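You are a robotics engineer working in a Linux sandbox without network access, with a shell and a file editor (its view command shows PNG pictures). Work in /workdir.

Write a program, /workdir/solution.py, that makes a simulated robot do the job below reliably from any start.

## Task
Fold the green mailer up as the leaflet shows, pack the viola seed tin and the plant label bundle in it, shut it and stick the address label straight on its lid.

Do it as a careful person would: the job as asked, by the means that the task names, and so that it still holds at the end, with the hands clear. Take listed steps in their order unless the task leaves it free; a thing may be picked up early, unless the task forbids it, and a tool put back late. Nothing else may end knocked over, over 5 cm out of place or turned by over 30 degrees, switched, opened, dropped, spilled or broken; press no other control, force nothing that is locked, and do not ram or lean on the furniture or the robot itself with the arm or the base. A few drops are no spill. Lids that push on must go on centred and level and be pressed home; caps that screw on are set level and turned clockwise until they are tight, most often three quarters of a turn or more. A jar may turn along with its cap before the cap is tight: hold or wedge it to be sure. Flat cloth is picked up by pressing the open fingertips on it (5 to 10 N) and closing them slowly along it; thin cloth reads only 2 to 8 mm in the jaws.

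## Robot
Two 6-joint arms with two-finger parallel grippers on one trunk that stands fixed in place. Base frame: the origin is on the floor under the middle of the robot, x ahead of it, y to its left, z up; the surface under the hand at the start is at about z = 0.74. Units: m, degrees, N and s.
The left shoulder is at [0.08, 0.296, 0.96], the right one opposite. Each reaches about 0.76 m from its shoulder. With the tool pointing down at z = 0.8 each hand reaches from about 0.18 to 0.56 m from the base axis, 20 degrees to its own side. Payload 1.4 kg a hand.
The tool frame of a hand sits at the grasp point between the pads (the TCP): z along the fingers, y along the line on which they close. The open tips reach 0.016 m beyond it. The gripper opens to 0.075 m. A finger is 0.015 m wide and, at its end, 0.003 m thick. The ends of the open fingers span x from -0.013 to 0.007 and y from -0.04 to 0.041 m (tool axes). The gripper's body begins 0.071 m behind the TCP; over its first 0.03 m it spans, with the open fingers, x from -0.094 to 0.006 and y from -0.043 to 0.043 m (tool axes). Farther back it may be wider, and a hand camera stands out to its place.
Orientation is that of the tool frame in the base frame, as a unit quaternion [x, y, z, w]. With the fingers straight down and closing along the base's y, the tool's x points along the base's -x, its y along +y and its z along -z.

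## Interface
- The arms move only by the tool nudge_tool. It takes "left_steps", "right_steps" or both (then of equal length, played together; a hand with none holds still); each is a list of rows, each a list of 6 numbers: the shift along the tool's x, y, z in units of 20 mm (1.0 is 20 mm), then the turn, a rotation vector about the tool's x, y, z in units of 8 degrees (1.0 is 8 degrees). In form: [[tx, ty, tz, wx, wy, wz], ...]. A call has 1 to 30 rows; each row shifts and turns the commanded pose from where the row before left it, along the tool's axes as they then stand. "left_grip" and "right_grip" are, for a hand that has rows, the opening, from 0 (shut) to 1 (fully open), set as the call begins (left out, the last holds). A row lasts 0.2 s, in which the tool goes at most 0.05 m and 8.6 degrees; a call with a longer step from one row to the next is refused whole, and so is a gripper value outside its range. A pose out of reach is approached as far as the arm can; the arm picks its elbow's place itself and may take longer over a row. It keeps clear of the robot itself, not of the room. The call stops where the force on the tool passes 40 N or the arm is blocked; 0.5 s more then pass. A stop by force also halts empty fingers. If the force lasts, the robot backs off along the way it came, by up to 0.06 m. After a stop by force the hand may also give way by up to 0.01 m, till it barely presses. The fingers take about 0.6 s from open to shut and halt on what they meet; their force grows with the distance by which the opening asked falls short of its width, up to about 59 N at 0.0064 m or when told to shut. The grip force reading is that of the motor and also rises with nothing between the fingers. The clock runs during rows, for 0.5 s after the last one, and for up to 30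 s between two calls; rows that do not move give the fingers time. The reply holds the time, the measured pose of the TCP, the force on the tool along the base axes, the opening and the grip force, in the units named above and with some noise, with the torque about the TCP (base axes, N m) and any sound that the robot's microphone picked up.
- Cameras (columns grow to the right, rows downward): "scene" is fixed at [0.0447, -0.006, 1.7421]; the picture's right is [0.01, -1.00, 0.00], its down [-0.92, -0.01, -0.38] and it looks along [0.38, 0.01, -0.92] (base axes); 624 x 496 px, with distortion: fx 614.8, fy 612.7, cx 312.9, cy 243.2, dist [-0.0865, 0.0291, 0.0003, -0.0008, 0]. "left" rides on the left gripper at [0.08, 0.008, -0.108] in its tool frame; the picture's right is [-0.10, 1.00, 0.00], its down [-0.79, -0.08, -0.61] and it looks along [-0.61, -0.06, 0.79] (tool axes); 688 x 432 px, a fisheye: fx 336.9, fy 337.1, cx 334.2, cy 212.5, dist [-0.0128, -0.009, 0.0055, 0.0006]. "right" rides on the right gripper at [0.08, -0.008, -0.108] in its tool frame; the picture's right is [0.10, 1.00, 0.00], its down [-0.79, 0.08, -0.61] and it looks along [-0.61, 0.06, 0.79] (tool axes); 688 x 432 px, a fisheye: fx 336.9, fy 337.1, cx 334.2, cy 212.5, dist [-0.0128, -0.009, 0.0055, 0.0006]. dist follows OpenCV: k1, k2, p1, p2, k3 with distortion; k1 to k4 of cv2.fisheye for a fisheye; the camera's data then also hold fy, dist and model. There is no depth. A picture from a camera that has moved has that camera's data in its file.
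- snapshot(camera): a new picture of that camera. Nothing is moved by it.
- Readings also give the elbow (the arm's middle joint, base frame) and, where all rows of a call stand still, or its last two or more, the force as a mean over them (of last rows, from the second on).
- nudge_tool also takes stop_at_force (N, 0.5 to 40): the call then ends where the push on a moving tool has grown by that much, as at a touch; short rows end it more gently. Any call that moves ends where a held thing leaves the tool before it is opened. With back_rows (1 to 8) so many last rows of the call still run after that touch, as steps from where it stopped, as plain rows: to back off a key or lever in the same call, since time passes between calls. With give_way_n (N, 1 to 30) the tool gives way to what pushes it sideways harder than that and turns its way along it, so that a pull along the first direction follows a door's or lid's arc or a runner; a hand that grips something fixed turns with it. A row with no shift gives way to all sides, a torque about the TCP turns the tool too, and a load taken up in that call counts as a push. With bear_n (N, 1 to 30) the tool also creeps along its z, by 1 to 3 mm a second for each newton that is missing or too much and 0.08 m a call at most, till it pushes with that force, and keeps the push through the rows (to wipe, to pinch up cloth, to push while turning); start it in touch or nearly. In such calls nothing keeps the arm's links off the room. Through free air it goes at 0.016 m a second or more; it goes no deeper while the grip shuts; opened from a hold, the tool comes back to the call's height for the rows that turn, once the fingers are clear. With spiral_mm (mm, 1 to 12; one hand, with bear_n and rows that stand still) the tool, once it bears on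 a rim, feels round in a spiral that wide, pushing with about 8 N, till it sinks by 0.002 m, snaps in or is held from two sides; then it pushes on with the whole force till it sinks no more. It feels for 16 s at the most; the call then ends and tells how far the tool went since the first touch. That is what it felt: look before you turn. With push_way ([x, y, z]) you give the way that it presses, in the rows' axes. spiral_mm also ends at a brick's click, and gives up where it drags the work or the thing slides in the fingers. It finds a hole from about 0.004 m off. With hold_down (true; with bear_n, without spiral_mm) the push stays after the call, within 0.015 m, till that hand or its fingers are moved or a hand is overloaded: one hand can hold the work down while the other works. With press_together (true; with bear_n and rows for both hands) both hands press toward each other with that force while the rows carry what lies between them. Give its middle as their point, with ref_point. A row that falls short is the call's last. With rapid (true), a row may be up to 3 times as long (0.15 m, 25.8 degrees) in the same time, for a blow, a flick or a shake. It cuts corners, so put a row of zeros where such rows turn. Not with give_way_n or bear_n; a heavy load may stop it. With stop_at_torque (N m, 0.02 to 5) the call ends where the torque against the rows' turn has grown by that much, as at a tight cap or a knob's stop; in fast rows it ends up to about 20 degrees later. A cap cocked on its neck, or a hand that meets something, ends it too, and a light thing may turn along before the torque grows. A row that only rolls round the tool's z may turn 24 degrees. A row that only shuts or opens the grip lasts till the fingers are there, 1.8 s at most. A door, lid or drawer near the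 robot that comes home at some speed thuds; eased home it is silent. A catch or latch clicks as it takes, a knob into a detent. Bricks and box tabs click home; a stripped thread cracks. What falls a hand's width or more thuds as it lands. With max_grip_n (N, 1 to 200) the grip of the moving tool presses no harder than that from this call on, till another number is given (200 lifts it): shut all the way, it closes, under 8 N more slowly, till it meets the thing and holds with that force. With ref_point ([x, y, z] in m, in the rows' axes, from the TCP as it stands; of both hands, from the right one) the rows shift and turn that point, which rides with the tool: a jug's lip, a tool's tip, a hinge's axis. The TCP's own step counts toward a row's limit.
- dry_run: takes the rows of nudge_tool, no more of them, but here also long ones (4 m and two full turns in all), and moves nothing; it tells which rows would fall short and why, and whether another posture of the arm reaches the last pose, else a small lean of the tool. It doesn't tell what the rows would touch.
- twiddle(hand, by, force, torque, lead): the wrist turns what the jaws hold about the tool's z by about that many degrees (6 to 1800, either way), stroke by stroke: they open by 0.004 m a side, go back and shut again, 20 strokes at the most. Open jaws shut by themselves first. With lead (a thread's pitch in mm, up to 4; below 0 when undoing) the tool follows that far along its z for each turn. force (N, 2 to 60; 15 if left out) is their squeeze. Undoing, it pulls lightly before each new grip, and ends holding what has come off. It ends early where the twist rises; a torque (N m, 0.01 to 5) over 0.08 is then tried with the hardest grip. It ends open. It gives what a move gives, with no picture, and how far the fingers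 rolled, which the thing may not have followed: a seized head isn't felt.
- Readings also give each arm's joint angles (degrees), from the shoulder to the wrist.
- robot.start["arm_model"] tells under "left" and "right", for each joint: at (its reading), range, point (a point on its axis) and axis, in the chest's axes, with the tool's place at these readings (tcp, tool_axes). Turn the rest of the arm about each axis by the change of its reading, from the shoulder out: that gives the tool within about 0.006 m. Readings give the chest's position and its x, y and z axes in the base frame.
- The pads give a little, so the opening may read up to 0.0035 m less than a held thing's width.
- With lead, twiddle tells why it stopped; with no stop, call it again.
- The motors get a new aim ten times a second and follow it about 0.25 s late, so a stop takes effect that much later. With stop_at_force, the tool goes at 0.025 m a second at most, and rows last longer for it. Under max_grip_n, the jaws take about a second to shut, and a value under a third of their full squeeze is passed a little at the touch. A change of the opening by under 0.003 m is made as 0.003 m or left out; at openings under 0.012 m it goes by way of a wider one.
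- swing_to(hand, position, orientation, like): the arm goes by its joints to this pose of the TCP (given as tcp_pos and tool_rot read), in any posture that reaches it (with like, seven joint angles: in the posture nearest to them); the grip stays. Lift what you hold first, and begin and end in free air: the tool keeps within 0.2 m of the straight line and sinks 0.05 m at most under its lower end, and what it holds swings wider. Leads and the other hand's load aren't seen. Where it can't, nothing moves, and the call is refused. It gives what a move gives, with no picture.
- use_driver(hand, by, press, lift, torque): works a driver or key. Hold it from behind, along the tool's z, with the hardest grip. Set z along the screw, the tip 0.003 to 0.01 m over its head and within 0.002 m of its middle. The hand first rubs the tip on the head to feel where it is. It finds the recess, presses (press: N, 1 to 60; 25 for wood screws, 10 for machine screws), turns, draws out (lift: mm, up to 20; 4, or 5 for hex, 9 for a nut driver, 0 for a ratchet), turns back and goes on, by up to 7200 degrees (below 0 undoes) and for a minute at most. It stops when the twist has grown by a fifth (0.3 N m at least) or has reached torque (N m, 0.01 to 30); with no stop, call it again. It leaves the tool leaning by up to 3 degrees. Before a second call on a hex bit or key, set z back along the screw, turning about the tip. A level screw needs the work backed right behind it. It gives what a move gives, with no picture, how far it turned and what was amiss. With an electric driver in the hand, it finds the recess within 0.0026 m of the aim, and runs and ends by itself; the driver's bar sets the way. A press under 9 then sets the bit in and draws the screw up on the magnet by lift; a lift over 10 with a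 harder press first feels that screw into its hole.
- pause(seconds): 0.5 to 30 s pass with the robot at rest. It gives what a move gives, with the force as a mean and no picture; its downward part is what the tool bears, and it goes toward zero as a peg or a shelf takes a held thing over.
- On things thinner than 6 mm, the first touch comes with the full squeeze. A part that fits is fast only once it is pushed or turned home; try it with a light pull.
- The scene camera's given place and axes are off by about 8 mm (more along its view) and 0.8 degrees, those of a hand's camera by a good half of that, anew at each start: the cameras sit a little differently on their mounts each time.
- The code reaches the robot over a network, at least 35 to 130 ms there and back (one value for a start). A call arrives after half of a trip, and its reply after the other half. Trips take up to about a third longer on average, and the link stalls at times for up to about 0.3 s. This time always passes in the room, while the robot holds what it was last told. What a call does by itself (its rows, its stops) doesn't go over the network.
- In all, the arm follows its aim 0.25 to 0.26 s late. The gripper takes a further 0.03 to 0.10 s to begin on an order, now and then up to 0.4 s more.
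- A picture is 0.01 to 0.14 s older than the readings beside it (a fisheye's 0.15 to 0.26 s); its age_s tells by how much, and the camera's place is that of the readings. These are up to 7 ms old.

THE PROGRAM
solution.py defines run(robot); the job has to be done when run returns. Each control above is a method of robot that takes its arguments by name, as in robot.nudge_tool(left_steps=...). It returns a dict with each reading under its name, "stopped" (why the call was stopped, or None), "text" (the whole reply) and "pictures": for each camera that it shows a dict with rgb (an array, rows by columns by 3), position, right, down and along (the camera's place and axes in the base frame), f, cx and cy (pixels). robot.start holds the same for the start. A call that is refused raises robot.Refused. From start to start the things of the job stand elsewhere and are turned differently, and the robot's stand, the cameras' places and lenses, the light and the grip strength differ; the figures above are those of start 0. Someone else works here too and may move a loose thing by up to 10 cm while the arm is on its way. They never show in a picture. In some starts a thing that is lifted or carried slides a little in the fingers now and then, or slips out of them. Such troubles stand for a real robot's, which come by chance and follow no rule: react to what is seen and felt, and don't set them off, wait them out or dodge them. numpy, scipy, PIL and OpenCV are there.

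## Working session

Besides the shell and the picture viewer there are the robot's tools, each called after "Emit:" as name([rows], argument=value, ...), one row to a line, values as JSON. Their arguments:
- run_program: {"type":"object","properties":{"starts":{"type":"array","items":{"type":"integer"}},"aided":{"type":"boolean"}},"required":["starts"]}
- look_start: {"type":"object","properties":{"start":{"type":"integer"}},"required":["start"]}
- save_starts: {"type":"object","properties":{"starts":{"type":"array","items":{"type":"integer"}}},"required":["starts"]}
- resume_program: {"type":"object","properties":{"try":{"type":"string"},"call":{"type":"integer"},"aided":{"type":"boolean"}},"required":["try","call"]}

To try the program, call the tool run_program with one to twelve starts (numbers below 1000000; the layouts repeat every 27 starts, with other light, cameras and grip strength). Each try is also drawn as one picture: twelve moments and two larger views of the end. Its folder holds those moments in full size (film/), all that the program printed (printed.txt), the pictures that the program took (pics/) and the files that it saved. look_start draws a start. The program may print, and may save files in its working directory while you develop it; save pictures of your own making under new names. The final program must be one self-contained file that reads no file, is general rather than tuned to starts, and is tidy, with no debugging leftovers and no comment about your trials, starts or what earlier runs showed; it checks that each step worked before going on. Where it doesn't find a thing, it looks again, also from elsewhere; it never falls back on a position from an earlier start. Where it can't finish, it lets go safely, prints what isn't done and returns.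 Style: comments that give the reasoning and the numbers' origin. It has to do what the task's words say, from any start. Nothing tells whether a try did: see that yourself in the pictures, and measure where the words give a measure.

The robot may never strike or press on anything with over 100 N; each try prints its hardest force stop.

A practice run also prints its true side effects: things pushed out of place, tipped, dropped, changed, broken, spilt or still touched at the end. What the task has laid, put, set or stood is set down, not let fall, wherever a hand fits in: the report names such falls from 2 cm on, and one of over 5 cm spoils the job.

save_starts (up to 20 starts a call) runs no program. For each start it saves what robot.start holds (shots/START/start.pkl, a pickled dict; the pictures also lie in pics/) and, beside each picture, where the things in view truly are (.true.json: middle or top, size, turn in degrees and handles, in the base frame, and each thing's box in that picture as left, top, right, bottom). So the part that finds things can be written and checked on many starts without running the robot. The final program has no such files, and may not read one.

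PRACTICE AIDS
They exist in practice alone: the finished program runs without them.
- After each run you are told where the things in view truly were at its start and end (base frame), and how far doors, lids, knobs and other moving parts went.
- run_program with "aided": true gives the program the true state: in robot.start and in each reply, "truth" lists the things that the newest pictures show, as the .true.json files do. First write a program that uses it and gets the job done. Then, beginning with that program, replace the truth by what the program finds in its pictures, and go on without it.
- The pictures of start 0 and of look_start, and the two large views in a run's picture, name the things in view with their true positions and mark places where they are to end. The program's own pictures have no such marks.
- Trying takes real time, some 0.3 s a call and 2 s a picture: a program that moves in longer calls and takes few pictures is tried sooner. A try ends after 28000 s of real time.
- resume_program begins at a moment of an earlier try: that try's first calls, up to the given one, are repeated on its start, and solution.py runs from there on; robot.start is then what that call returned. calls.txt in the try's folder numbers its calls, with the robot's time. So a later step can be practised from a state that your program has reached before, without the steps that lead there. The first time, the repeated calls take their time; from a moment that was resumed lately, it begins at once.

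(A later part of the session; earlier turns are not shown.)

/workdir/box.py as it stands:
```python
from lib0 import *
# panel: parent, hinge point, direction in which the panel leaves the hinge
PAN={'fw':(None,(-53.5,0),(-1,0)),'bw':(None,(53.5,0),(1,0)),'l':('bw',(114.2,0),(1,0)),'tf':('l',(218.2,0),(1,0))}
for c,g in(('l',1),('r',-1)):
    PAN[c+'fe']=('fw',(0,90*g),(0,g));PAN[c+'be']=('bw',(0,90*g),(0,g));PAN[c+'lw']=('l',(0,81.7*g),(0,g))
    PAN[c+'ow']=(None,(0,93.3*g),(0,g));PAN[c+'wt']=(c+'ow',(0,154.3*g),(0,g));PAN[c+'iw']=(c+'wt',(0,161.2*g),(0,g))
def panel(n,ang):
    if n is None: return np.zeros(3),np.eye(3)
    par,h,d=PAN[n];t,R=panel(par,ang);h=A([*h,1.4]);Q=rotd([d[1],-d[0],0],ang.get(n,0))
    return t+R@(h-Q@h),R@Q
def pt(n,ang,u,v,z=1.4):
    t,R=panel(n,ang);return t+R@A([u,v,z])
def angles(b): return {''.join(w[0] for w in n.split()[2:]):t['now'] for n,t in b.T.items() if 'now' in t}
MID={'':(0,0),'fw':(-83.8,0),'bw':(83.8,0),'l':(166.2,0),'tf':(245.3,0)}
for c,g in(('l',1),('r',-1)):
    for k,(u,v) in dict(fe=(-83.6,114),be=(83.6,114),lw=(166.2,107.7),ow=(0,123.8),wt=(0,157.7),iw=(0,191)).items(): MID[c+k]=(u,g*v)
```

```bash
cd /workdir; cat lib0.py; cat lib1.py
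```

```text
import numpy as np, pickle, os, cv2, json
from scipy.spatial.transform import Rotation as Rot
A=np.array
def unit(v): v=A(v,float); return v/np.linalg.norm(v)
def rv(v): return Rot.from_rotvec(v).as_matrix()
def rotd(axis,deg): return rv(unit(axis)*np.radians(deg))
def logR(R): return Rot.from_matrix(R).as_rotvec()
DOWN=np.diag([-1.,1,-1])
def frame(z,y=None,x=None):
    z=unit(z)
    if y is not None:
        y=A(y,float); y=unit(y-z*(y@z)); x=np.cross(y,z)
    else:
        x=A(x,float); x=unit(x-z*(x@z)); y=np.cross(z,x)
    return np.stack([x,y,z],1)
JJ=[0,1,3,4,5,6]
class Kin:
    def __init__(s,m,chest=(0,0,0.9602)):
        s.q0=np.radians(A(m['at']))[JJ]; s.lim=np.radians(A(m['range']))[JJ]
        s.pt=A(m['point'])[JJ]+A(chest); s.ax=A([unit(a) for a in A(m['axis'])[JJ]])
        s.p0=A(m['tcp'])+A(chest); s.R0=Rot.from_matrix(A(m['tool_axes']).T).as_matrix()
    def fk(s,q,jac=False):
        R=np.eye(3);t=np.zeros(3);P=[];W=[]
        for i in range(6):
            P.append(R@s.pt[i]+t);W.append(R@s.ax[i])
            a=s.ax[i];th=q[i]-s.q0[i]
            K=A([[0,-a[2],a[1]],[a[2],0,-a[0]],[-a[1],a[0],0]])
            Ri=np.eye(3)+np.sin(th)*K+(1-np.cos(th))*K@K
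            t=t+R@(s.pt[i]-Ri@s.pt[i]);R=R@Ri
        p=R@s.p0+t;Rt=R@s.R0
        if not jac: return p,Rt
        P=A(P);W=A(W)
        return p,Rt,np.vstack([np.cross(W,p-P).T,W.T]),P
    def ik(s,p,R,q=None,it=60,margin=0.0):
        q=A(s.q0 if q is None else q,float)
        lo=s.lim[:,0]+margin;hi=s.lim[:,1]-margin
        for _ in range(it):
            pp,RR,J,_P=s.fk(q,True)
            e=np.r_[p-pp,0.2*logR(R@RR.T)]
            if np.abs(e).max()<1e-5: break
            J=J.copy();J[3:]*=0.2
            dq=np.linalg.solve(J.T@J+1e-5*np.eye(6),J.T@e)
            dq*=min(1,0.4/np.abs(dq).max())
            q=np.clip(q+dq,lo,hi)
        return q,np.linalg.norm(e)
def project(cam,P):
    P=np.atleast_2d(P)-cam['position']
    x=P@cam['right'];y=P@cam['down'];z=P@cam['along']
    d=cam.get('dist',[0]*5)
    if cam.get('model')=='fisheye':
        r=np.hypot(x,y)+1e-12;th=np.arctan2(r,z)
        td=th*(1+d[0]*th**2+d[1]*th**4+d[2]*th**6+d[3]*th**8)
        u,v=x/r*td,y/r*td
    else:
        a,b=x/z,y/z;r2=a*a+b*b;k=1+d[0]*r2+d[1]*r2**2+d[4]*r2**3
        u=a*k+2*d[2]*a*b+d[3]*(r2+2*a*a);v=b*k+d[2]*(r2+2*b*b)+2*d[3]*a*b
    return np.stack([cam['f']*u+cam['cx'],cam.get('fy',cam['f'])*v+cam['cy']],-1)
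class Bot:
    def __init__(s,robot):
        s.robot=robot; s.r=robot.start; s.n=0; s.logs=[]; s.T={}
        s.cmd={h:s.pose(h) for h in ('left','right')}
        s.f=open('log.txt','w'); s.upd(robot.start)
    def say(s,*a): print(*a,file=s.f,flush=True)
    def upd(s,r):
        for t in r.get('truth',[]): s.T[t['name']]=t
    def pose(s,h): return A(s.r[h+'_tcp_pos']),Rot.from_quat(s.r[h+'_tool_rot']).as_matrix()
    def call(s,name,**k):
        r=getattr(s.robot,name)(**k); s.n+=1; s.upd(r)
        if 'left_tcp_pos' in r: s.r=r
        s.logs.append((name,k,r,dict(s.cmd),s.r)); return r
    def snap(s,c): return s.call('snapshot',camera=c)['pictures'][c]
    def swing(s,h,p,R):
        s.cmd[h]=(A(p,float),R)
        return s.call('swing_to',hand=h,position=[float(x) for x in p],orientation=Rot.from_matrix(R).as_quat().tolist())
    def rows(s,h,path,step=0.03,deg=8):
        p,R=s.cmd[h];out=[]
        for p1,R1 in path:
            w=logR(R.T@R1);n=max(1,int(np.ceil(max(np.linalg.norm(p1-p)/step,np.degrees(np.linalg.norm(w))/deg)-1e-9)))
            d=(p1-p)/n
            for i in range(n):
                out.append(np.r_[R.T@d/0.02,np.degrees(w/n)/8].tolist());R=R@rv(w/n)
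            p,R=A(p1,float),R1
        s.cmd[h]=(p,R);return out
    def go(s,h,path,grip=None,step=0.03,deg=8,still=0,**k):
        rows=s.rows(h,path,step,deg)+[[0]*6]*still
        for i in range(0,len(rows),30):
            kk=dict(k);kk[h+'_steps']=rows[i:i+30]
            if grip is not None: kk[h+'_grip']=grip
            r=s.call('nudge_tool',**kk)
            if r['stopped']: break
        return r
    def rep(s,h,tag=''):
        p,R=s.pose(h);c,C=s.cmd[h]
        s.say(s.n,tag,h,'p',np.round(p*1000,1),'p-cmd',np.round((p-c)*1000,1),'rot',np.round(np.degrees(logR(R@C.T)),1),'F',s.r[h+'_force'],'gap',s.r[h+'_finger_gap'],s.r['stopped'] or '')
    def dump(s): pickle.dump(s.logs,open('logs.pkl','wb'))
from lib0 import *
import copy
np.set_printoptions(suppress=True,linewidth=200,precision=2)
TIP=A([-0.003,0,0.016])
def fric(T,q):
    p,R,J,P=T.fk(q,True);g=sum(np.cross(x-P[1],[0,0,-9.8])@J[3:,1] for x in(P[2],P[3],p-0.1*R[:,2]-0.044*R[:,0]))
    return np.radians([0.29,0.125*abs(g),0.62,0.68,0.56,0.45])
KP=A([75,75,75,19,12,9.])*0.85
SHORT={'left':'L','right':'R'}
def calibrated(K,x):
    T=copy.deepcopy(K);Rb=rv(x[15:18]);o=K.pt[0]
    T.q0=K.q0-x[:6];T.pt=(K.pt-o)@Rb.T+o+x[12:15];T.ax=K.ax@Rb.T;T.p0=Rb@(K.p0-o)+o+x[12:15];T.R0=Rb@K.R0
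    return T
class Arm:
    def __init__(s,name,model,x):
        s.name=name;s.K=Kin(model);s.T=calibrated(s.K,x);s.x=x;s.dir=np.zeros(6)
    def read(s,r):
        s.rp=A(r[s.name+'_tcp_pos']);s.rR=Rot.from_quat(r[s.name+'_tool_rot']).as_matrix()
        s.q=s.K.ik(s.rp,s.rR,np.radians(A(r[s.name+'_joint angles'])[JJ]))[0]
        s.p,s.R=s.T.fk(s.q);s.F=A(r[s.name+'_force']);s.gap=r[s.name+'_finger_gap']
class Bot1:
    """poses are (tip point in mm, rotation) in the mailer frame M"""
    def __init__(s,robot,start=18,ck=None):
        s.robot=robot;s.logs=[];s.n=0;s.T={};s.f=open('log.txt','w');s.r=robot.start
        if ck:
            d=pickle.load(open(ck,'rb'));s.arm=d['arm'];s.M=d['M'];s.n=d['n'];s.an=d.get('an',{})
        else:
            C=pickle.load(open(f'/workdir/v/C{start}.pkl','rb'))
            s.arm={h:Arm(h,robot.start['arm_model'][h],C[h]) for h in C}
            for a in s.arm.values(): a.read(s.r);a.cmd=(a.rp,a.rR);a.qt=a.q.copy();a.aim=(a.p,a.R)
            s.M=(A([0.361,0.026,0.740]),rotd([0,0,1],10.25))
        s.upd(s.r)
    def ck(s,name):
        pickle.dump(dict(arm=s.arm,M=s.M,n=s.n,an=getattr(s,'an',{})),open(f'/workdir/v/{os.path.basename(os.getcwd())[:3]}{name}.ck','wb'));s.say('checkpoint',name,'call',s.n)
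    def say(s,*a): print(*a,file=s.f,flush=True)
    def upd(s,r):
        if 'truth' in r:
            s.fresh={t['name'] for t in r['truth']}
            for t in r['truth']: s.T[t['name']]=t
    def call(s,name,**k):
        r=getattr(s.robot,name)(**k);s.n+=1;s.upd(r)
        if 'left_tcp_pos' in r:
            s.r=r
            for a in s.arm.values(): a.read(r)
            for l in r['text'].split('\n'):
                if any(w in l for w in('sound','hear','reach','short','stopped','click','leant','thud')): s.say('  !',s.n,l[:260])
        s.logs.append((name,k,r,{h:a.cmd for h,a in s.arm.items()},s.r));return r
    def snap(s,c): return s.call('snapshot',camera=c)['pictures'][c]
    def W(s,p,R,tip=TIP):
        R=s.M[1]@R;return s.M[0]+s.M[1]@(A(p,float)/1000)-R@tip,R
    def L(s,p,R,tip=TIP): return s.M[1].T@(p+R@tip-s.M[0])*1000,s.M[1].T@R
    def now(s,h,tip=TIP): return s.L(s.arm[h].p,s.arm[h].R,tip)
    def aim(s,h,tip=TIP): return s.L(*s.arm[h].aim,tip)
    def swing(s,h,p,R,tip=TIP):
        a=s.arm[h];a.aim=s.W(p,R,tip);q,e=a.T.ik(*a.aim,a.q)
        if e>1e-3: s.say('unreachable',h,p,e)
        a.cmd=a.K.fk(q);a.qt=q;a.dir[:]=0;a.push=np.zeros(3)
        return s.call('swing_to',hand=h,position=a.cmd[0].tolist(),orientation=Rot.from_matrix(a.cmd[1]).as_quat().tolist())
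    def plan(s,h,path,step,tip,ff):
        a=s.arm[h];out=[];p0,R0=s.aim(h,tip);F0=getattr(a,'push',np.zeros(3))
        for w in path:
            w=tuple(w)+(None,)*3
            p1=p0 if w[0] is None else A(w[0],float);R1=R0 if w[1] is None else w[1];F1=F0 if w[2] is None else A(w[2],float)*np.ones(3)
            v=logR(R0.T@R1);n=w[3] or max(1,int(np.ceil(max(np.linalg.norm(p1-p0)/step,np.degrees(np.linalg.norm(v))/6,np.linalg.norm(F1-F0)/5)-1e-9)))
            for i in range(1,n+1):
                a.aim=s.W(p0+(p1-p0)*i/n,R0@rv(v*i/n),tip);q,e=a.T.ik(*a.aim,a.qt,margin=0.02)
                if e>2e-3 and not getattr(s,'warned',0)==s.n: s.warned=s.n;s.say('  unreachable',h,np.round(p1),round(e,4),np.round(np.degrees(q)))
                if e>3e-2: s.dump();raise SystemExit
                a.dir=np.clip(a.dir+(q-a.qt)/np.radians(0.15),-1,1);a.qt=q
                F=s.M[1]@(F0+(F1-F0)*i/n);_,R,J,_=a.T.fk(q,True);tau=J.T@np.r_[F,np.cross(R@tip,F)]
                out.append(a.K.fk(np.clip(q+ff*fric(a.T,q)*a.dir+tau/KP,a.K.lim[:,0]+0.01,a.K.lim[:,1]-0.01)))
            p0,R0,F0=p1,R1,F1
        a.push=F0
        return out
    def go(s,step=20,still=0,tip=TIP,ff=1.0,**k):
        P={h:s.plan(h,k.pop(h),step,(getattr(s,'tips',None) or {}).get(h,tip),ff) for h in('left','right') if h in k}
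        n=max(len(p) for p in P.values())
        T=[{h:(P[h][min(i,len(P[h])-1)] if P[h] else s.arm[h].cmd) for h in P} for i in range(n)];T+=[T[-1]]*still
        import re
        for attempt in range(12):
            rows={h:[] for h in T[0]};idx=[];cmds=[];cur={h:s.arm[h].cmd for h in rows}
            for i,tg in enumerate(T):
                m=max(int(max(np.linalg.norm(tg[h][0]-cur[h][0])/0.049,np.degrees(np.linalg.norm(logR(cur[h][1].T@tg[h][1])))/8.5))+1 for h in rows)
                if len(idx)+m>30: break
                for h in rows:
                    p,R=cur[h];w=logR(R.T@tg[h][1])/m;d=(tg[h][0]-p)/m
                    for j in range(m): rows[h].append(np.r_[R.T@d/0.02,np.degrees(w)/8].tolist());R=R@rv(w)
                    cur[h]=tg[h]
                idx+=[i]*m
            r=s.call('nudge_tool',**k,**{h+'_steps':rows[h] for h in rows})
            if r['stopped'] and 'left the tool' in r['text']:
                row=int(re.search(r'row (\d+)',r['text'][r['text'].index('stopped'):]).group(1));T=T[idx[min(row,len(idx))-1]:]
                for h,a in s.arm.items():
                    if h not in T[0]: T=[dict(t,**{h:a.cmd}) for t in T]
                    a.cmd=(a.rp,a.rR)
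                T=[T[0]]+T;k={x:v for x,v in k.items() if not x.endswith('_grip')};continue
            for h in rows: s.arm[h].cmd=cur[h]
            if r['stopped'] or 'out of reach' in r['text']:
                for h in (s.arm if r['stopped'] else rows):
                    a=s.arm[h]
                    if not r['stopped']:
                        try: s.call('swing_to',hand=h,position=a.rp.tolist(),orientation=Rot.from_matrix(a.rR).as_quat().tolist())
                        except Exception as e: s.say('refused',str(e)[:80])
                    a.cmd=(a.rp,a.rR);a.aim=(a.p,a.R);a.qt=a.q.copy();a.push=np.zeros(3);a.dir[:]=0
                if 'stop_at_force' not in k and getattr(s,'strict',1): s.snap('scene');s.see('abort');s.dump();raise SystemExit
                break
            T=T[idx[-1]+1:]
            if not T: break
        return r
    def rep(s,h,tag='',tip=TIP):
        p,R=s.now(h,tip);c,C=s.aim(h,tip);a=s.arm[h]
        s.say(s.n,tag,SHORT[h],'p',np.round(p,1),'err',np.round(p-c,1),'rot',np.round(np.degrees(logR(R@C.T)),1),'F',np.round(s.M[1].T@a.F,1),'gap',a.gap)
    def ang(s,tag=''):
        ab=lambda n:''.join(w[0] for w in n.split()[2:])
        m=s.T['green mailer']
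        s.say('   ',tag,' '.join(f"{ab(n)}={t['now']:.0f}" for n,t in sorted(s.T.items()) if 'now' in t and n in s.fresh and abs(t['now'])>=1.5),'| M',np.round(s.L(A(m['centre']),np.eye(3),np.zeros(3))[0]),m['yaw'],m['tilt'],'' if 'green mailer' in s.fresh else 'stale')
    def track(s,quiet=False):
        # refit the mailer frame and unseen angles from the true middles of its panels
        import box
        from scipy.optimize import least_squares
        an=dict(getattr(s,'an',{}));obs={};known=set()
        for n,t in s.T.items():
            if n in s.fresh and n.startswith('green mailer') and 'inside' not in n and 'centre' in t:
                k=''.join(w[0] for w in n.split()[2:])
                if k in box.MID: obs[k]=A(t['centre'])*1000
                if 'now' in t: an[k]=t['now'];known.add(k)
        if len(obs)<2: return s.say('cannot track')
        free=[k for k in box.PAN if k not in known];a0=A([an.get(k,0) for k in free],float)
        def res(x):
            a=dict(an,**dict(zip(free,x[3:])));R=rotd([0,0,1],x[2])
            return np.r_[np.concatenate([R@box.pt(k or None,a,*box.MID[k])+[x[0],x[1],740]-p for k,p in obs.items()]),(x[3:]-a0)*0.01]
        o=least_squares(res,np.r_[s.M[0][:2]*1000,np.degrees(np.arctan2(s.M[1][1,0],s.M[1][0,0])),a0]);x=o.x
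        s.an=dict(an,**dict(zip(free,x[3:])));s.M=(A([x[0]/1000,x[1]/1000,0.740]),rotd([0,0,1],x[2]))
        if not quiet: s.say('   track',np.round(x[:3],1),'res',round(np.abs(o.fun).max(),1),' '.join(f"{k}{'~' if k in free else '='}{v:.0f}" for k,v in sorted(s.an.items()) if abs(v)>=1.5))
    def see(s,tag=''):
        M=s.M;s.track(True);d=M[1].T@(s.M[0]-M[0])*1000;y=np.degrees(logR(M[1].T@s.M[1])[2]);s.M=M
        s.say('   ',tag,' '.join(f"{k}={v:.0f}" for k,v in sorted(s.an.items()) if abs(v)>=1.5),'| d',np.round(d[:2]),round(y,1),'tilt',s.T['green mailer']['tilt'])
    def dump(s): pickle.dump(s.logs,open('logs.pkl','wb'))
def ori(yaw=0,lean=(0,0)):
    """tool down, turned by yaw; fingers then leant to point toward +u by lean[0], toward +v by lean[1] (degrees)"""
    w=np.radians([lean[1],-lean[0],0]);return rv(w)@rotd([0,0,1],yaw)@DOWN
def tilted(az,tilt,roll=0):
    """wrist lies toward azimuth az (0 = +u, 90 = +v, 180 = robot), tilt from vertical; roll 0 = camera underneath"""
    return rotd([0,0,1],az-180)@rotd([0,1,0],-tilt)@DOWN@rotd([0,0,1],-roll)
```

```bash
cd /workdir; cat pipe.py
```

```text
from lib1 import *
from box import *
MI=np.diag([1.,-1,1]);OTH={'left':'right','right':'left'};SG={'left':1,'right':-1}
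def mir(h,path):
    "path written for the left hand -> hand h"
    if h=='left': return path
    out=[]
    for w in path:
        w=list(w)
        for i in (0,2):
            if len(w)>i and w[i] is not None: w[i]=MI@(A(w[i],float)*np.ones(3))
        if len(w)>1 and w[1] is not None: w[1]=MI@w[1]@MI
        out.append(tuple(w))
    return out
def mgo(b,h,path,tip=TIP,grip=None,**k):
    if grip is not None: k[h+'_grip']=grip
    return b.go(**{h:mir(h,path)},tip=tip*[1,SG[h],1],**k)
def lnow(b,h,tip=TIP):
    p,R=b.now(h,tip*[1,SG[h],1]);return mir(h,[(p,R)])[0]
def look(b,cams=('scene',)):
    f=set()
    for c in cams: b.snap(c);f|=b.fresh
    b.fresh=f;b.track()
def lift(b,h,dz=22,**k):
    p=b.aim(h)[0];b.go(**{h:[(None,None,0),(p+[0,0,dz],)]},**k)
def hold(b,h,p,R,F=14,grip=0.65,via=()):
    p=A(p,float);b.go(**{h:list(via)+[(p+[0,0,22],R)],h+'_grip':grip},max_grip_n=200)
    b.go(**{h:[(p+[0,0,7],),(p-[0,0,2],None,None,3),(None,None,[0,0,-F],5)]});b.rep(h,'hold')
def drag(b,x,y,yaw):
    for it in range(3):
        to=(A([x/1000,y/1000,0.74]),rotd([0,0,1],yaw));P={h:A([0,130*g,0.]) for h,g in SG.items()}
        Q={h:b.L(to[0]+to[1]@P[h]/1000,np.eye(3),np.zeros(3))[0] for h in P}
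        if max(np.linalg.norm(Q[h]-P[h]) for h in P)<12: break
        b.go(**{h:[(P[h]+[0,0,40],ori(-20*g,(20,0)))] for h,g in SG.items()},left_grip=0,right_grip=0)
        b.go(**{h:[(P[h]+[0,0,10],),(P[h]+[0,0,2],None,None,2),(None,None,[0,0,-6])] for h in P})
        b.go(**{h:[(None,None,[0,0,-6]+3.5*unit(Q[h]-P[h])),(Q[h]+[0,0,2],None,None,6),(None,None,None,2),(None,None,[0,0,-4]),(None,None,0),(Q[h]+[0,0,40],)] for h in P})
        look(b)
PAD=A([0.005,0.0375,0.016])
def strut_ear(b,h='left',u=-78):
    R=ori(15,(10,-14));n=h[0]+'fe'
    for it in range(3):
        mgo(b,h,[([u,148,30],R)],PAD,1,max_grip_n=200)
        mgo(b,h,[([u,143,6],),([u,143,-3],None,[0,0,-2],3)],PAD,still=1)
        mgo(b,h,[([u,138,-4],None,[0,-7,-3],3)],PAD)
        def P(a):
            t=np.radians(a);return pt('lfe',{'lfe':a},u,138,0)-[0,0,4],None,7*A([0,-np.cos(t),-np.sin(t)])+1.2*A([0,-np.sin(t),np.cos(t)]),1
        mgo(b,h,[P(a) for a in (5,20,35,50,60)],PAD);b.see('strut')
        mgo(b,h,[(lnow(b,h,PAD)[0]+[0,15,10],None,0),([u,165,70],)],PAD);look(b)
        if b.an[n]>12: return True
def ear_grasp(al,back=0,F=0,flip=1,du=0):
    an={'fw':al};R=panel('fw',an)[1];d=unit([du,.8,.6])
    an['lfe']=np.degrees(np.arctan2(d@R[:,2],d[1]));R=panel('lfe',an)[1]
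    return pt('lfe',an,-88,108)+back*d,frame(-d,y=-flip*R[:,2]),A([0,0,-F])
def front_wall(b,h='left'):
    G=ear_grasp;p,R,_=G(0,45)
    mgo(b,h,[(p+[0,10,30],R),(p-[0,0,6],)],grip=0.35)
    mgo(b,h,[(G(0)[0]-[0,0,3],)],still=1,step=10)
    mgo(b,h,[(None,)],grip=0,max_grip_n=50,still=5);b.rep(h)
    mgo(b,h,[G(x,du=max(0,x-80)/200) for x in np.linspace(0,104,14)[1:]],step=10,still=1);b.rep(h);b.see()
    mgo(b,h,[G(x) for x in np.linspace(90,56,5)])
    mgo(b,h,[(None,),(None,),G(56,55)],grip=0.45);look(b);a0=b.an['fw']
    H=lambda a,back=0:G(a,back,0,-1,-0.15)
    p,R,_=H(a0,55);R0=G(56)[1]
    mgo(b,h,[(p,R0@rotd([0,0,1],-50)),(p,R0@rotd([0,0,1],-100)),(p,R)] if 0 else [(p,R0@rotd([0,0,1],50)),(p,R0@rotd([0,0,1],100)),(p,R)]);b.say(np.degrees(b.arm[h].q))
    mgo(b,h,[H(a0)],still=1,step=10)
    mgo(b,h,[(None,)],grip=0,max_grip_n=50,still=5);b.rep(h)
    mgo(b,h,[H(x) for x in np.linspace(a0,160,14)[1:]],step=10,still=1);b.rep(h);b.snap('scene');b.see();b.say(np.degrees(b.arm[h].q))
    b.call('pause',seconds=20);b.see()
    mgo(b,h,[H(x) for x in np.linspace(160,97,8)[1:]])
    mgo(b,h,[(None,),(None,),H(97,60)],grip=0.6);look(b)
def ear(b,h,name,R,hh,r,top=165,F=2.5):
    an={k:b.an[k] for k in('fw','bw')};su=1 if name=='be' else -1;n='l'+name
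    def P(e,f=1,rr=r,off=5):
        an[n]=e;return pt(n,an,su*(53.5+hh),90+rr,-off),R,f*F*panel(n,an)[1][:,2]
    e0=min(0,b.an[h[0]+name]);p=P(e0,0,75,12)[0]
    mgo(b,h,[(p+[0,0,50],R),(p,),P(e0,0,r,12)],grip=0,max_grip_n=200)
    mgo(b,h,[P(e) for e in np.linspace(10,top,15)],still=1);b.rep(h,name);b.see();b.call('pause',seconds=15)
    mgo(b,h,[P(e,(e-90)/75) for e in np.linspace(top,90,5)]+[(P(80,0,r,25)[0],None,0),(P(80,0,r,25)[0]+[-20*(su>0),30,50],)]);look(b)
def ears(b,h):
    ear(b,h,'fe',ori(0,(0,-22)),25,34,152,2);ear(b,h,'be',ori(0,(38,-25)),25,34,168)
def strut_side(b,h,u=-6):
    R=ori(15,(22,-14))
    for it in range(3):
        mgo(b,h,[([u,200,90],),([u,229,30],R)],PAD,1,max_grip_n=200)
        mgo(b,h,[([u,224,5],),([u,224,-3],None,[0,0,-2],4)],PAD,still=1)
        z=lnow(b,h,PAD)[0][2]
        for F in (7,9,11):
            mgo(b,h,[([u,219,z],None,[0,-F,-1],3)],PAD,still=1);b.rep(h,'edge',PAD*[1,SG[h],1])
            if lnow(b,h,PAD)[0][1]<219: break
        def P(a):
            t=np.radians(a);return pt('liw',{'low':a*.16,'lwt':a*.42,'liw':a*.42},u,219,0)-[0,0,4],None,6*A([0,-np.cos(t),-np.sin(t)])+2.2*A([0,-np.sin(t),np.cos(t)]),1
        mgo(b,h,[P(a) for a in (4,16,30,44,58,72,84)],PAD);b.see('strut')
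        mgo(b,h,[(lnow(b,h,PAD)[0]+[0,10,15],None,0),([u,240,90],)],PAD);look(b)
        if b.an[h[0]+'wt']+b.an[h[0]+'iw']>12: return True
def raise_side(b,h):
    def G(a,t,back=0,F=0):
        an={'low':a,'lwt':t/2,'liw':t/2};R=panel('liw',an)[1];d=R[:,1]
        return pt('liw',an,0,200)+back*d,frame(-d,y=R[:,2]*-1)@rotd([0,1,0],-22),F*panel('low',an)[1][:,2]
    R=G(0,36)[1];low=TIP+[0,0.019*np.sign(-R[2,1]),0]
    mgo(b,h,[([-8,245,30],R),([-8,235,8],),([0,203,8],None,None,3)],low,grip=0.5);b.rep(h,'under',low*[1,SG[h],1]);b.see()
    mgo(b,h,[(G(0,36)[0],None,None,3)],still=1)
    mgo(b,h,[(None,)],grip=0,max_grip_n=30,still=5)
    mgo(b,h,[G(a,np.interp(a,[0,50,88],[36,15,6]),0,2) for a in np.linspace(0,88,12)[1:]],still=1);b.rep(h);b.see()
    mgo(b,h,[G(a,12,0,0) for a in (75,62,52)])
    mgo(b,h,[(None,),(None,),G(52,12,50)],grip=0.66,max_grip_n=200);look(b)
def seat_walls(b,h):
    R=ori(0,(15,-20))
    P=lambda a,F=0:(pt('fw',{'fw':a},-53.5-45,62,-5),R,[F,0,0])
    p=P(b.an['fw']-25)[0]
    mgo(b,h,[(p+[0,30,60],R),(p,),P(80,1),P(95,2)],grip=0,still=1);b.rep(h,'fw');b.see()
    mgo(b,h,[(p+[10,0,0],None,0),(p+[0,40,60],),([0,200,110],ori(0,(10,-35)))]);b.snap('scene');b.see()
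    R=ori(0,(10,-48))
    P=lambda a,F=0,v=108:(pt('l',{'bw':a},160,v,-8),R,[-F,0,0])
    a=b.an['bw']-14
    mgo(b,h,[P(a,0,175),P(a),P(80,.5),P(97,1)],still=1);b.rep(h,'bw');b.see()
    mgo(b,h,[P(80),P(80,0,175),([0,200,110],)]);look(b)
G1=A([-0.003,-0.0265,0.016]);O1=A([-0.003,0.0248,0.016])
def roll_side(b,h):
    def S(a,t,r=38,F=2.5,lean=-28):
        an={'low':a,'lwt':t/2,'liw':t/2}
        return pt('liw',an,0,161.2+r,-3),ori(0,(31,lean)),F*panel('liw',an)[1][:,2]
    p=S(44,17)[0]
    mgo(b,h,[(p+[0,45,50],ori(0,(31,-28))),(p+[0,30,-5],),(p+[0,5,-3],)],G1)
    for W in ([S(a,20) for a in (55,70,85,92)],[S(92,t,F=3.5) for t in (35,50,65)],[S(92,t,F=3.5) for t in (80,95)]):
        mgo(b,h,W,G1,still=1);b.rep(h,tip=G1*[1,SG[h],1]);b.see()
    b.snap('scene');b.ck('n')
    for z,lean in ((36,-15),(22,0)):
        mgo(b,h,[([0,95,z],ori(0,(31,lean)),[0,-2,-2],3)],O1,still=1);b.rep(h,tip=O1*[1,SG[h],1]);b.see()
    b.snap('scene');b.ck('o')
    mgo(b,h,[([0,90,20],None,0,4)],grip=0,max_grip_n=30,still=5);b.rep(h);b.snap('scene');b.see()
    mgo(b,h,[(None,),(None,),([-25,90,100],)],grip=0.4);mgo(b,h,[([-20,190,130],)]);look(b)
def wing_grasp(al,back=0,F=0,lid=0,du=-0.1):
    an={'bw':al,'l':lid};R=panel('l',an)[1];d=unit([du,0.8,0.6]);a=np.radians(al)
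    an['llw']=np.degrees(np.arctan2(d@R[:,2],d[1]));R=panel('llw',an)[1]
    return pt('llw',an,170,102)+back*d,frame(-d,y=-R[:,2]),F*A([-np.sin(a),0,np.cos(a)])
def seat_back(b,h,to=99):
    W=lambda a,back=0,F=0:wing_grasp(a,back,F,4,0);a=b.an['bw']
    mgo(b,h,[(W(a,70)[0]+[0,0,10],W(a)[1])],grip=0.55);mgo(b,h,[W(a)],step=12)
    mgo(b,h,[(None,)],grip=0,max_grip_n=22,still=5)
    mgo(b,h,[W(to,0,1.5)],step=6,still=2);b.see('seat')
    mgo(b,h,[W(90)],step=6);mgo(b,h,[(None,),(None,),W(90,70)],grip=0.4);look(b)
def arc(b,h):
    def S(a,t,r=38,F=2.5,lean=-28):
        an={'low':a,'lwt':t/2,'liw':t/2}
        return pt('liw',an,0,161.2+r,-3),ori(0,(31,lean)),F*panel('liw',an)[1][:,2]
    p=S(44,17)[0]
    mgo(b,h,[(p+[0,45,50],ori(0,(31,-28))),(p+[0,30,-5],),(p+[0,5,-3],)],G1,grip=0.66,max_grip_n=200)
    mgo(b,h,[S(a,20) for a in (55,70,85,92)]+[S(92,t,F=3.5) for t in (35,50,65,80,95)],G1,still=1);b.see('arc')

def seat_front(b,h):
    R=ori(0,(15,-20))
    P=lambda a,F=0:(pt('fw',{'fw':a},-53.5-45,62,-5),R,[F,0,0])
    p=P(b.an['fw']-25)[0]
    mgo(b,h,[(p+[0,30,60],R),(p,),P(80,1),P(95,2)],grip=0,still=1);b.see('seat')
    mgo(b,h,[(p+[10,0,0],None,0),(p+[0,40,60],),([-20,200,110],ori(0,(10,-35)))])
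def O(g): return A([-0.003,g/2000,0.016])
def swap(b,h):
    "h becomes the holder"
    o=OTH[h];lift(b,o);mgo(b,o,[([-10,70,95],),([-30,190,100],ori(0,(10,-22)))])
    p,R=mir(h,[([8,33,3],ori(0,(34,-6)))])[0];hold(b,h,p,R,12,0.55,via=mir(h,[([-30,150,100],ori(0,(34,-6))),([-20,33,90],)]));look(b)

def fork(b,h):
    c=h[0];o=OTH[h]
    def st(t): b.track(True);b.say(t,np.round(b.now(h)[0]),[round(float(b.an[k]),1) for k in(c+'ow',c+'wt',c+'iw','bw','fw',c+'fe',c+'be')],b.arm[h].gap,b.r[h+'_grip_force'],b.arm[h].F,b.arm[o].F,np.round(b.M[0][:2]*1000))
    I=lambda g:O(-g)
    mgo(b,h,[([0,94,48],ori(0,(31,-20)),[0,-1,-3],3)],O(36),grip=36/75,still=1)
    mgo(b,h,[([0,95,24],ori(0,(31,-6)),[0,-1,-2],4),([0,95,17],ori(0,(31,0)),0,2)],O(36),still=1);st('36 down')
    mgo(b,h,[([0,90,15],None,0,3)],grip=0,still=5);st('squeeze');b.ck('o')
    r=mgo(b,h,[(None,)],grip=0,max_grip_n=12,still=2)
    for F in (10,16,22):
        r=mgo(b,h,[([0,90,14],None,[0,0,-F],2)],still=1);st(F)
    mgo(b,h,[([0,90,17],None,[0,0,-6],3)],grip=0,max_grip_n=30,still=2);st('hold')
def hold_front(b,h,v=50,F=12):
    R=ori(-90,(0,-25));p=A([-54,v,35.])
    mgo(b,h,[(p+[0,45,90],R),(p+[0,22,45],),(p,)],grip=0.4,max_grip_n=200,step=15)
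    mgo(b,h,[(None,)],grip=0,max_grip_n=35,still=4);mgo(b,h,[(None,None,[0,0,-F],3)]);b.rep(h,'holdf')
def unhold_front(b,h):
    p=lnow(b,h)[0];mgo(b,h,[(p,None,0,3)]);mgo(b,h,[(None,),(None,),(p+[0,22,45],),(p+[-10,110,85],)],grip=0.4);look(b)
def wing(b,h,top=158,r=40):
    def P(w,f=1,off=4):
        an={'bw':89,'l':b.an['l']+f*4*np.cos(np.radians(w)),'llw':w}
        return pt('llw',an,166,81.7+r,-off),ori(0,(np.interp(w,[0,150],[-5,38]),-50)),f*4*panel('llw',an)[1][:,2]
    p,R,_=P(0,0,16)
    mgo(b,h,[([0,200,140],R),(p+[0,45,30],),(p,)],grip=0,max_grip_n=200)
    mgo(b,h,[P(w) for w in np.linspace(8,80,8)],still=1);b.rep(h,'wing');b.see()
    mgo(b,h,[P(w) for w in np.linspace(90,top,8)],still=1);b.rep(h,'wing');b.see();b.call('pause',seconds=15)
    p=P(85,0,20)[0]
    mgo(b,h,[P(w,(w-90)/70) for w in np.linspace(top,90,5)]+[(p,None,0),(p+[-10,70,30],)]);look(b)
def tuck(b,h,top=130):
    psi=np.radians(45);l0=b.an['l'];U=A([-0.003,0.0,0.016])
    def G(t,back=0,r=26):
        an=dict(bw=89,l=l0,tf=t);R=panel('tf',an)[1];d=R[:,0]*np.cos(psi)+A([0,np.sin(psi),0])
        return pt('tf',an,218.2+r,35)+back*d,frame(-d,y=-R[:,2])
    mgo(b,h,[([-20,150,230],G(0)[1]),G(0,60),G(0)],grip=0.45,max_grip_n=200)
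    mgo(b,h,[(None,)],grip=0,max_grip_n=40,still=4);b.rep(h,'tuck')
    mgo(b,h,[G(t) for t in np.linspace(0,62,9)[1:]],still=1);b.rep(h,'tuck');b.see();b.say(np.degrees(b.arm[h].q))
    R=G(62)[1];sg=np.sign(R[2,1]);g=34;T=TIP+[0,sg*g/2000,0]
    def P(t,f=1):
        an=dict(bw=89,l=l0,tf=t);return pt('tf',an,218.2+30,38,-1),R,f*A([1.5,0,-10])
    mgo(b,h,[P(62,.6)+(3,)],T,grip=g/75,still=1);b.rep(h,'open',T*[1,SG[h],1]);b.see()
    for W in((72,82,92),(104,116,top)):
        mgo(b,h,[P(t) for t in W],T,still=1);b.rep(h,'push',T*[1,SG[h],1]);b.see()
    b.snap('scene');p=P(55)[0]
    mgo(b,h,[P(100,.4),P(70,0),(p,),(p+[-60,50,40],)],T);look(b)
def tuck(b,h,top=130,wait=10,d0=(0.02,1,0.25)):
    l0=b.an['l'];d=unit(d0)
    def G(t,back=0,r=33):
        an=dict(bw=89,l=l0,tf=t);R=panel('tf',an)[1]
        return pt('tf',an,218.2+r,55)+back*d,frame(-d,y=R[:,2])
    p,R=G(3,60);R0=frame(-unit([0,1,1.2]),y=[-1,0,0])
    mgo(b,h,[([-10,190,170],),([40,170,240],R0),(p,R)],grip=0.45,max_grip_n=200);b.say(np.degrees(b.arm[h].q))
    mgo(b,h,[G(3)],step=12)
    mgo(b,h,[(None,)],grip=0,max_grip_n=40,still=4);b.rep(h,'tuck');b.see()
    for W in ((10,70),(78,top)):
        mgo(b,h,[G(t) for t in np.linspace(*W,8)],still=1);b.rep(h,'tuck');b.snap('scene');b.see();b.say(np.degrees(b.arm[h].q))
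    b.call('pause',seconds=wait);e=top*0.58
    mgo(b,h,[G(t) for t in np.linspace(top,e,7)[1:]]);mgo(b,h,[(None,),(None,),G(e,60)],grip=0.35);look(b)
    mgo(b,h,[([0,200,190],R0),([0,200,140],ori(0,(-5,-50)))])
def Vr(lam,sg=50): return rotd([0,1,0],-lam)@rotd([1,0,0],-sg)@rotd([0,0,1],-90)@DOWN
def shut(b,h):
    sy=np.sign(-Vr(0)[0,1]);Fr=lambda g:A([0.004,sy*g/2000,0.014]);Re=lambda g:A([0.004,-sy*g/2000,0.014])
    def P(l,t,lam,F=0,up=1.5,r=25,Fu=0):
        return pt('tf',dict(bw=90,l=l,tf=t),218.2+r,0,-up),Vr(lam),A([Fu,0,-F])
    l0,t0=b.an['l'],b.an['tf'];g=52
    def st(tag,T): b.rep(h,tag,T*[1,SG[h],1]);b.snap('scene');b.see()
    p=P(l0,t0,-22)[0]
    mgo(b,h,[([0,170,220],Vr(-10)),(p+[5,20,40],Vr(-22)),P(l0,t0,-22,0,6)],Fr(g),grip=g/75,max_grip_n=200,still=1);st('over',Fr(g))
    mgo(b,h,[P(l0+2,90,-22,5,Fu=-1)+(4,),P(10,100,-20,7,Fu=-2)+(2,),P(20,100,-15,6,Fu=-1)+(2,),P(30,98,-10,5)+(2,),P(40,95,-5,4)+(2,)],Fr(g),still=1);st('40',Fr(g))
    g=30
    mgo(b,h,[P(46,112,8,4)+(3,),P(52,118,18,3.5)+(2,)],Fr(g),grip=g/75,still=2);st('fork',Fr(g))
    mgo(b,h,[P(62,118,26,3.5)+(3,),P(72,115,30,3.5)+(3,)],Fr(g),still=1);st('in',Fr(g));b.ck('v')
    g=56;Q=lambda l,F,up=1.5:(pt('l',dict(bw=90,l=l),218.2-25,0,-up),Vr(14,45),A([0,0,-F]))
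    mgo(b,h,[Q(72,3)+(2,)],Re(g),grip=g/75,still=1);st('open',Re(g))
    for F in (5,9,14):
        mgo(b,h,[Q(90,F)+(4,)],Re(g),still=1);st(F,Re(g))
    b.call('pause',seconds=10)
    mgo(b,h,[Q(90,0),Q(90,0,60),([-30,200,150],)],Re(g));look(b);b.call('pause',seconds=10);look(b)
def lower_lid(b,h,to=58):
    T=A([0.003,0,0.015]);l0,t0=b.an['l'],b.an['tf']
    def P(l,lam,F=0,up=1,Fu=0): return pt('tf',dict(bw=90,l=l,tf=t0+5*(F>0)),218.2+14,0,-up),Vr(lam),A([Fu,0,-F])
    mgo(b,h,[([0,170,220],Vr(-10)),P(l0,-10,0,35),P(l0,-10,0,6)],T,grip=0,max_grip_n=200)
    mgo(b,h,[P(l0+2,-10,5,Fu=-1)+(4,),P(10,-10,6,Fu=-2)+(2,),P(20,-5,5,Fu=-1)+(2,),P(35,0,3.5)+(3,),P(to,0,2.5)+(4,)],T,still=1);b.rep(h,'lower',T);b.see()
    mgo(b,h,[P(40,0,0),P(25,0,0),P(25,0,0,30),([-30,170,170],)],T);look(b)
def shut(b,h):
    o=OTH[h];sg=28
    Rb=rotd([0,0,1],-16)@Vr(0,52);Tb=A([0.003,0,0.015])
    mgo(b,o,[([60,200,150],Rb),([85,120,70],),([75,8,38],),([57,8,38],None,None,3)],Tb,grip=0,max_grip_n=200)
    sy=np.sign(-Vr(0)[0,1]);g=45;Fr=A([0.004,sy*g/2000,0.014]);Re=A([0.004,-sy*g/2000,0.014])
    def P(l,t,lam,N=0,Ft=0,up=1.5,r=40):
        an=dict(bw=90,l=l,tf=t);R=panel('tf',an)[1]
        return pt('tf',an,218.2+r,0,-up),Vr(lam,sg),N*R[:,2]+Ft*R[:,0]
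    def both(W,T=Fr,**k):
        B=[(None,None,[-max(0,w[2][0]),0,0],w[3]) for w in W]
        b.go(**{h:mir(h,W)},tip=T*[1,SG[h],1],**k) if 0 else None
        b.tips={h:T*[1,SG[h],1],o:Tb};b.go(**{h:mir(h,W),o:B},**k);b.tips=None
    l0,t0=b.an['l'],b.an['tf']
    def st(tag,T=Fr): b.rep(h,tag,T*[1,SG[h],1]);b.rep(o,'',Tb);b.snap('scene');b.see()
    mgo(b,h,[P(l0,t0,40,up=40),P(l0,t0,40,up=6)],Fr,grip=g/75)
    both([P(l0+3,t0+5,40,.5)+(2,),P(l0+8,90,40,2.2)+(3,),P(46,110,40,4.5)+(3,),P(50,120,40,5.5)+(2,)],still=1);st('bent')
    both([P(60,120,36,5.5,1.5)+(3,),P(69,117,30,5.5,2.5,r=38)+(3,)],still=1);st('in');b.ck('v')
    Q=lambda l,F,up=1.5,r=58:(pt('l',dict(bw=90,l=l),114.2+r+10,0,-up),Vr(14,sg),A([0,0,-F]))
    both([Q(72,4)+(3,)],Re,still=1);st('top',Re)
    for F in (6,10,16):
        both([Q(90,F)+(4,)],Re,still=1);st(F,Re)
    b.call('pause',seconds=10)
    mgo(b,o,[([75,8,38],),([85,120,70],),([30,200,150],)],Tb)
    mgo(b,h,[Q(90,0),Q(90,0,60),([-30,200,150],)],Re);look(b);b.call('pause',seconds=10);look(b)
def lower_lid(b,h,to=55):
    T=A([0.004,0,0.015]);l0,t0=b.an['l'],b.an['tf']
    def P(l,t,F=0,up=1,Fu=0): return pt('tf',dict(bw=90,l=l,tf=t),218.2+22,0,-up),Vr(-10+l/4),A([Fu,0,-F])
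    mgo(b,h,[([0,170,220],Vr(-10)),P(l0,t0,0,35),P(l0,t0,0,6)],T,grip=0,max_grip_n=200)
    for w in (P(l0,90,5)+(4,),P(l0+4,102,9,Fu=-.5)+(2,),P(15,100,7,Fu=-.5)+(2,),P(25,95,5)+(2,),P(40,88,3.5)+(3,),P(to,82,2.5)+(3,)):
        mgo(b,h,[w],T,still=1);b.snap('scene');b.see();t,R=panel('tf',b.an);b.say(np.round(R.T@(b.now(h,T)[0]-t)-[218.2,0,0],1),b.arm[h].F)
    mgo(b,h,[P(40,t0,0),P(25,t0,0),P(25,t0,0,30),([-30,170,170],)],T);look(b)
def shut(b,h,v=15):
    sy=np.sign(-Vr(0)[0,1]);Fr=lambda g:A([0.003,sy*(g/2000+0.001),0.016]);Re=lambda g:A([0.003,-sy*g/2000,0.016])
    def P(l,t,lam,F=0,up=1,r=28,Fu=0):
        return pt('tf',dict(bw=90,l=l,tf=t),218.2+r,v,-up),Vr(lam,10),A([Fu,0,-F])
    l0,t0=b.an['l'],b.an['tf'];g=40
    def st(tag,T):
        b.snap('scene');b.see(tag);t,Q=panel('tf',b.an);t2,Q2=panel('l',b.an)
        b.say('F',np.round(Q.T@(lnow(b,h,Fr(g))[0]*[1,SG[h],1]-t)-[218.2,0,0],1),'R',np.round(Q2.T@(lnow(b,h,Re(g))[0]*[1,SG[h],1]-t2)-[218.2,0,0],1),b.arm[h].F,b.arm[h].gap)
    mgo(b,h,[([0,170,220],Vr(8,10)),P(l0,t0,6,0,35),P(l0,t0,6,0,6)],Fr(g),grip=g/75,max_grip_n=200)
    mgo(b,h,[P(l0,t0,6,0,0)+(2,),P(l0,88,6,3)+(2,),P(l0+2,100,6,6)+(2,),P(l0+7,108,6,8.5)+(2,)],Fr(g),still=1);st('press',Fr(g))
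    mgo(b,h,[P(20,108,6,7)+(2,),P(32,103,6,5)+(2,),P(43,100,8,4)+(2,)],Fr(g),still=1);st('43',Fr(g))
    g=28
    mgo(b,h,[P(48,120,17,3.5)+(3,)],Fr(g),grip=g/75,still=2);st('fork',Fr(g))
    mgo(b,h,[P(60,120,26,3)+(3,),P(73,118,34,3)+(3,)],Fr(g),still=1);st('in',Fr(g));b.ck('v')
    g=50;Q=lambda l,F,up=1:(pt('l',dict(bw=90,l=l),218.2-26,v,-up),Vr(14,10),A([0,0,-F]))
    mgo(b,h,[Q(73,3)+(3,)],Re(g),grip=g/75,still=1);st('open',Re(g))
    for F in (5,9,14):
        mgo(b,h,[Q(90,F)+(4,)],Re(g),still=1);st(F,Re(g))
    b.call('pause',seconds=10)
    mgo(b,h,[Q(90,0),Q(90,0,60),([-30,200,150],)],Re(g));look(b);b.call('pause',seconds=10);look(b)
def press_lid(b,h,v=10):
    T=A([0.0,0,0.016]);l0=b.an['l']
    Q=lambda l,F,up=1:(pt('l',dict(bw=90,l=l),218.2-20,v,-up),ori(0,(8,-5)),A([0,0,-F]))
    mgo(b,h,[Q(l0,0,50),Q(l0,0,6)],T,grip=0,max_grip_n=200)
    for F in (3,6,10,16):
        mgo(b,h,[Q(90,F)+(4 if F==3 else 2,)],T,still=1);b.snap('scene');b.see(F);b.rep(h,'',T)
    b.call('pause',seconds=15)
    mgo(b,h,[Q(90,0),Q(90,0,60),([-30,200,150],)],T);look(b);b.call('pause',seconds=30);look(b)
```

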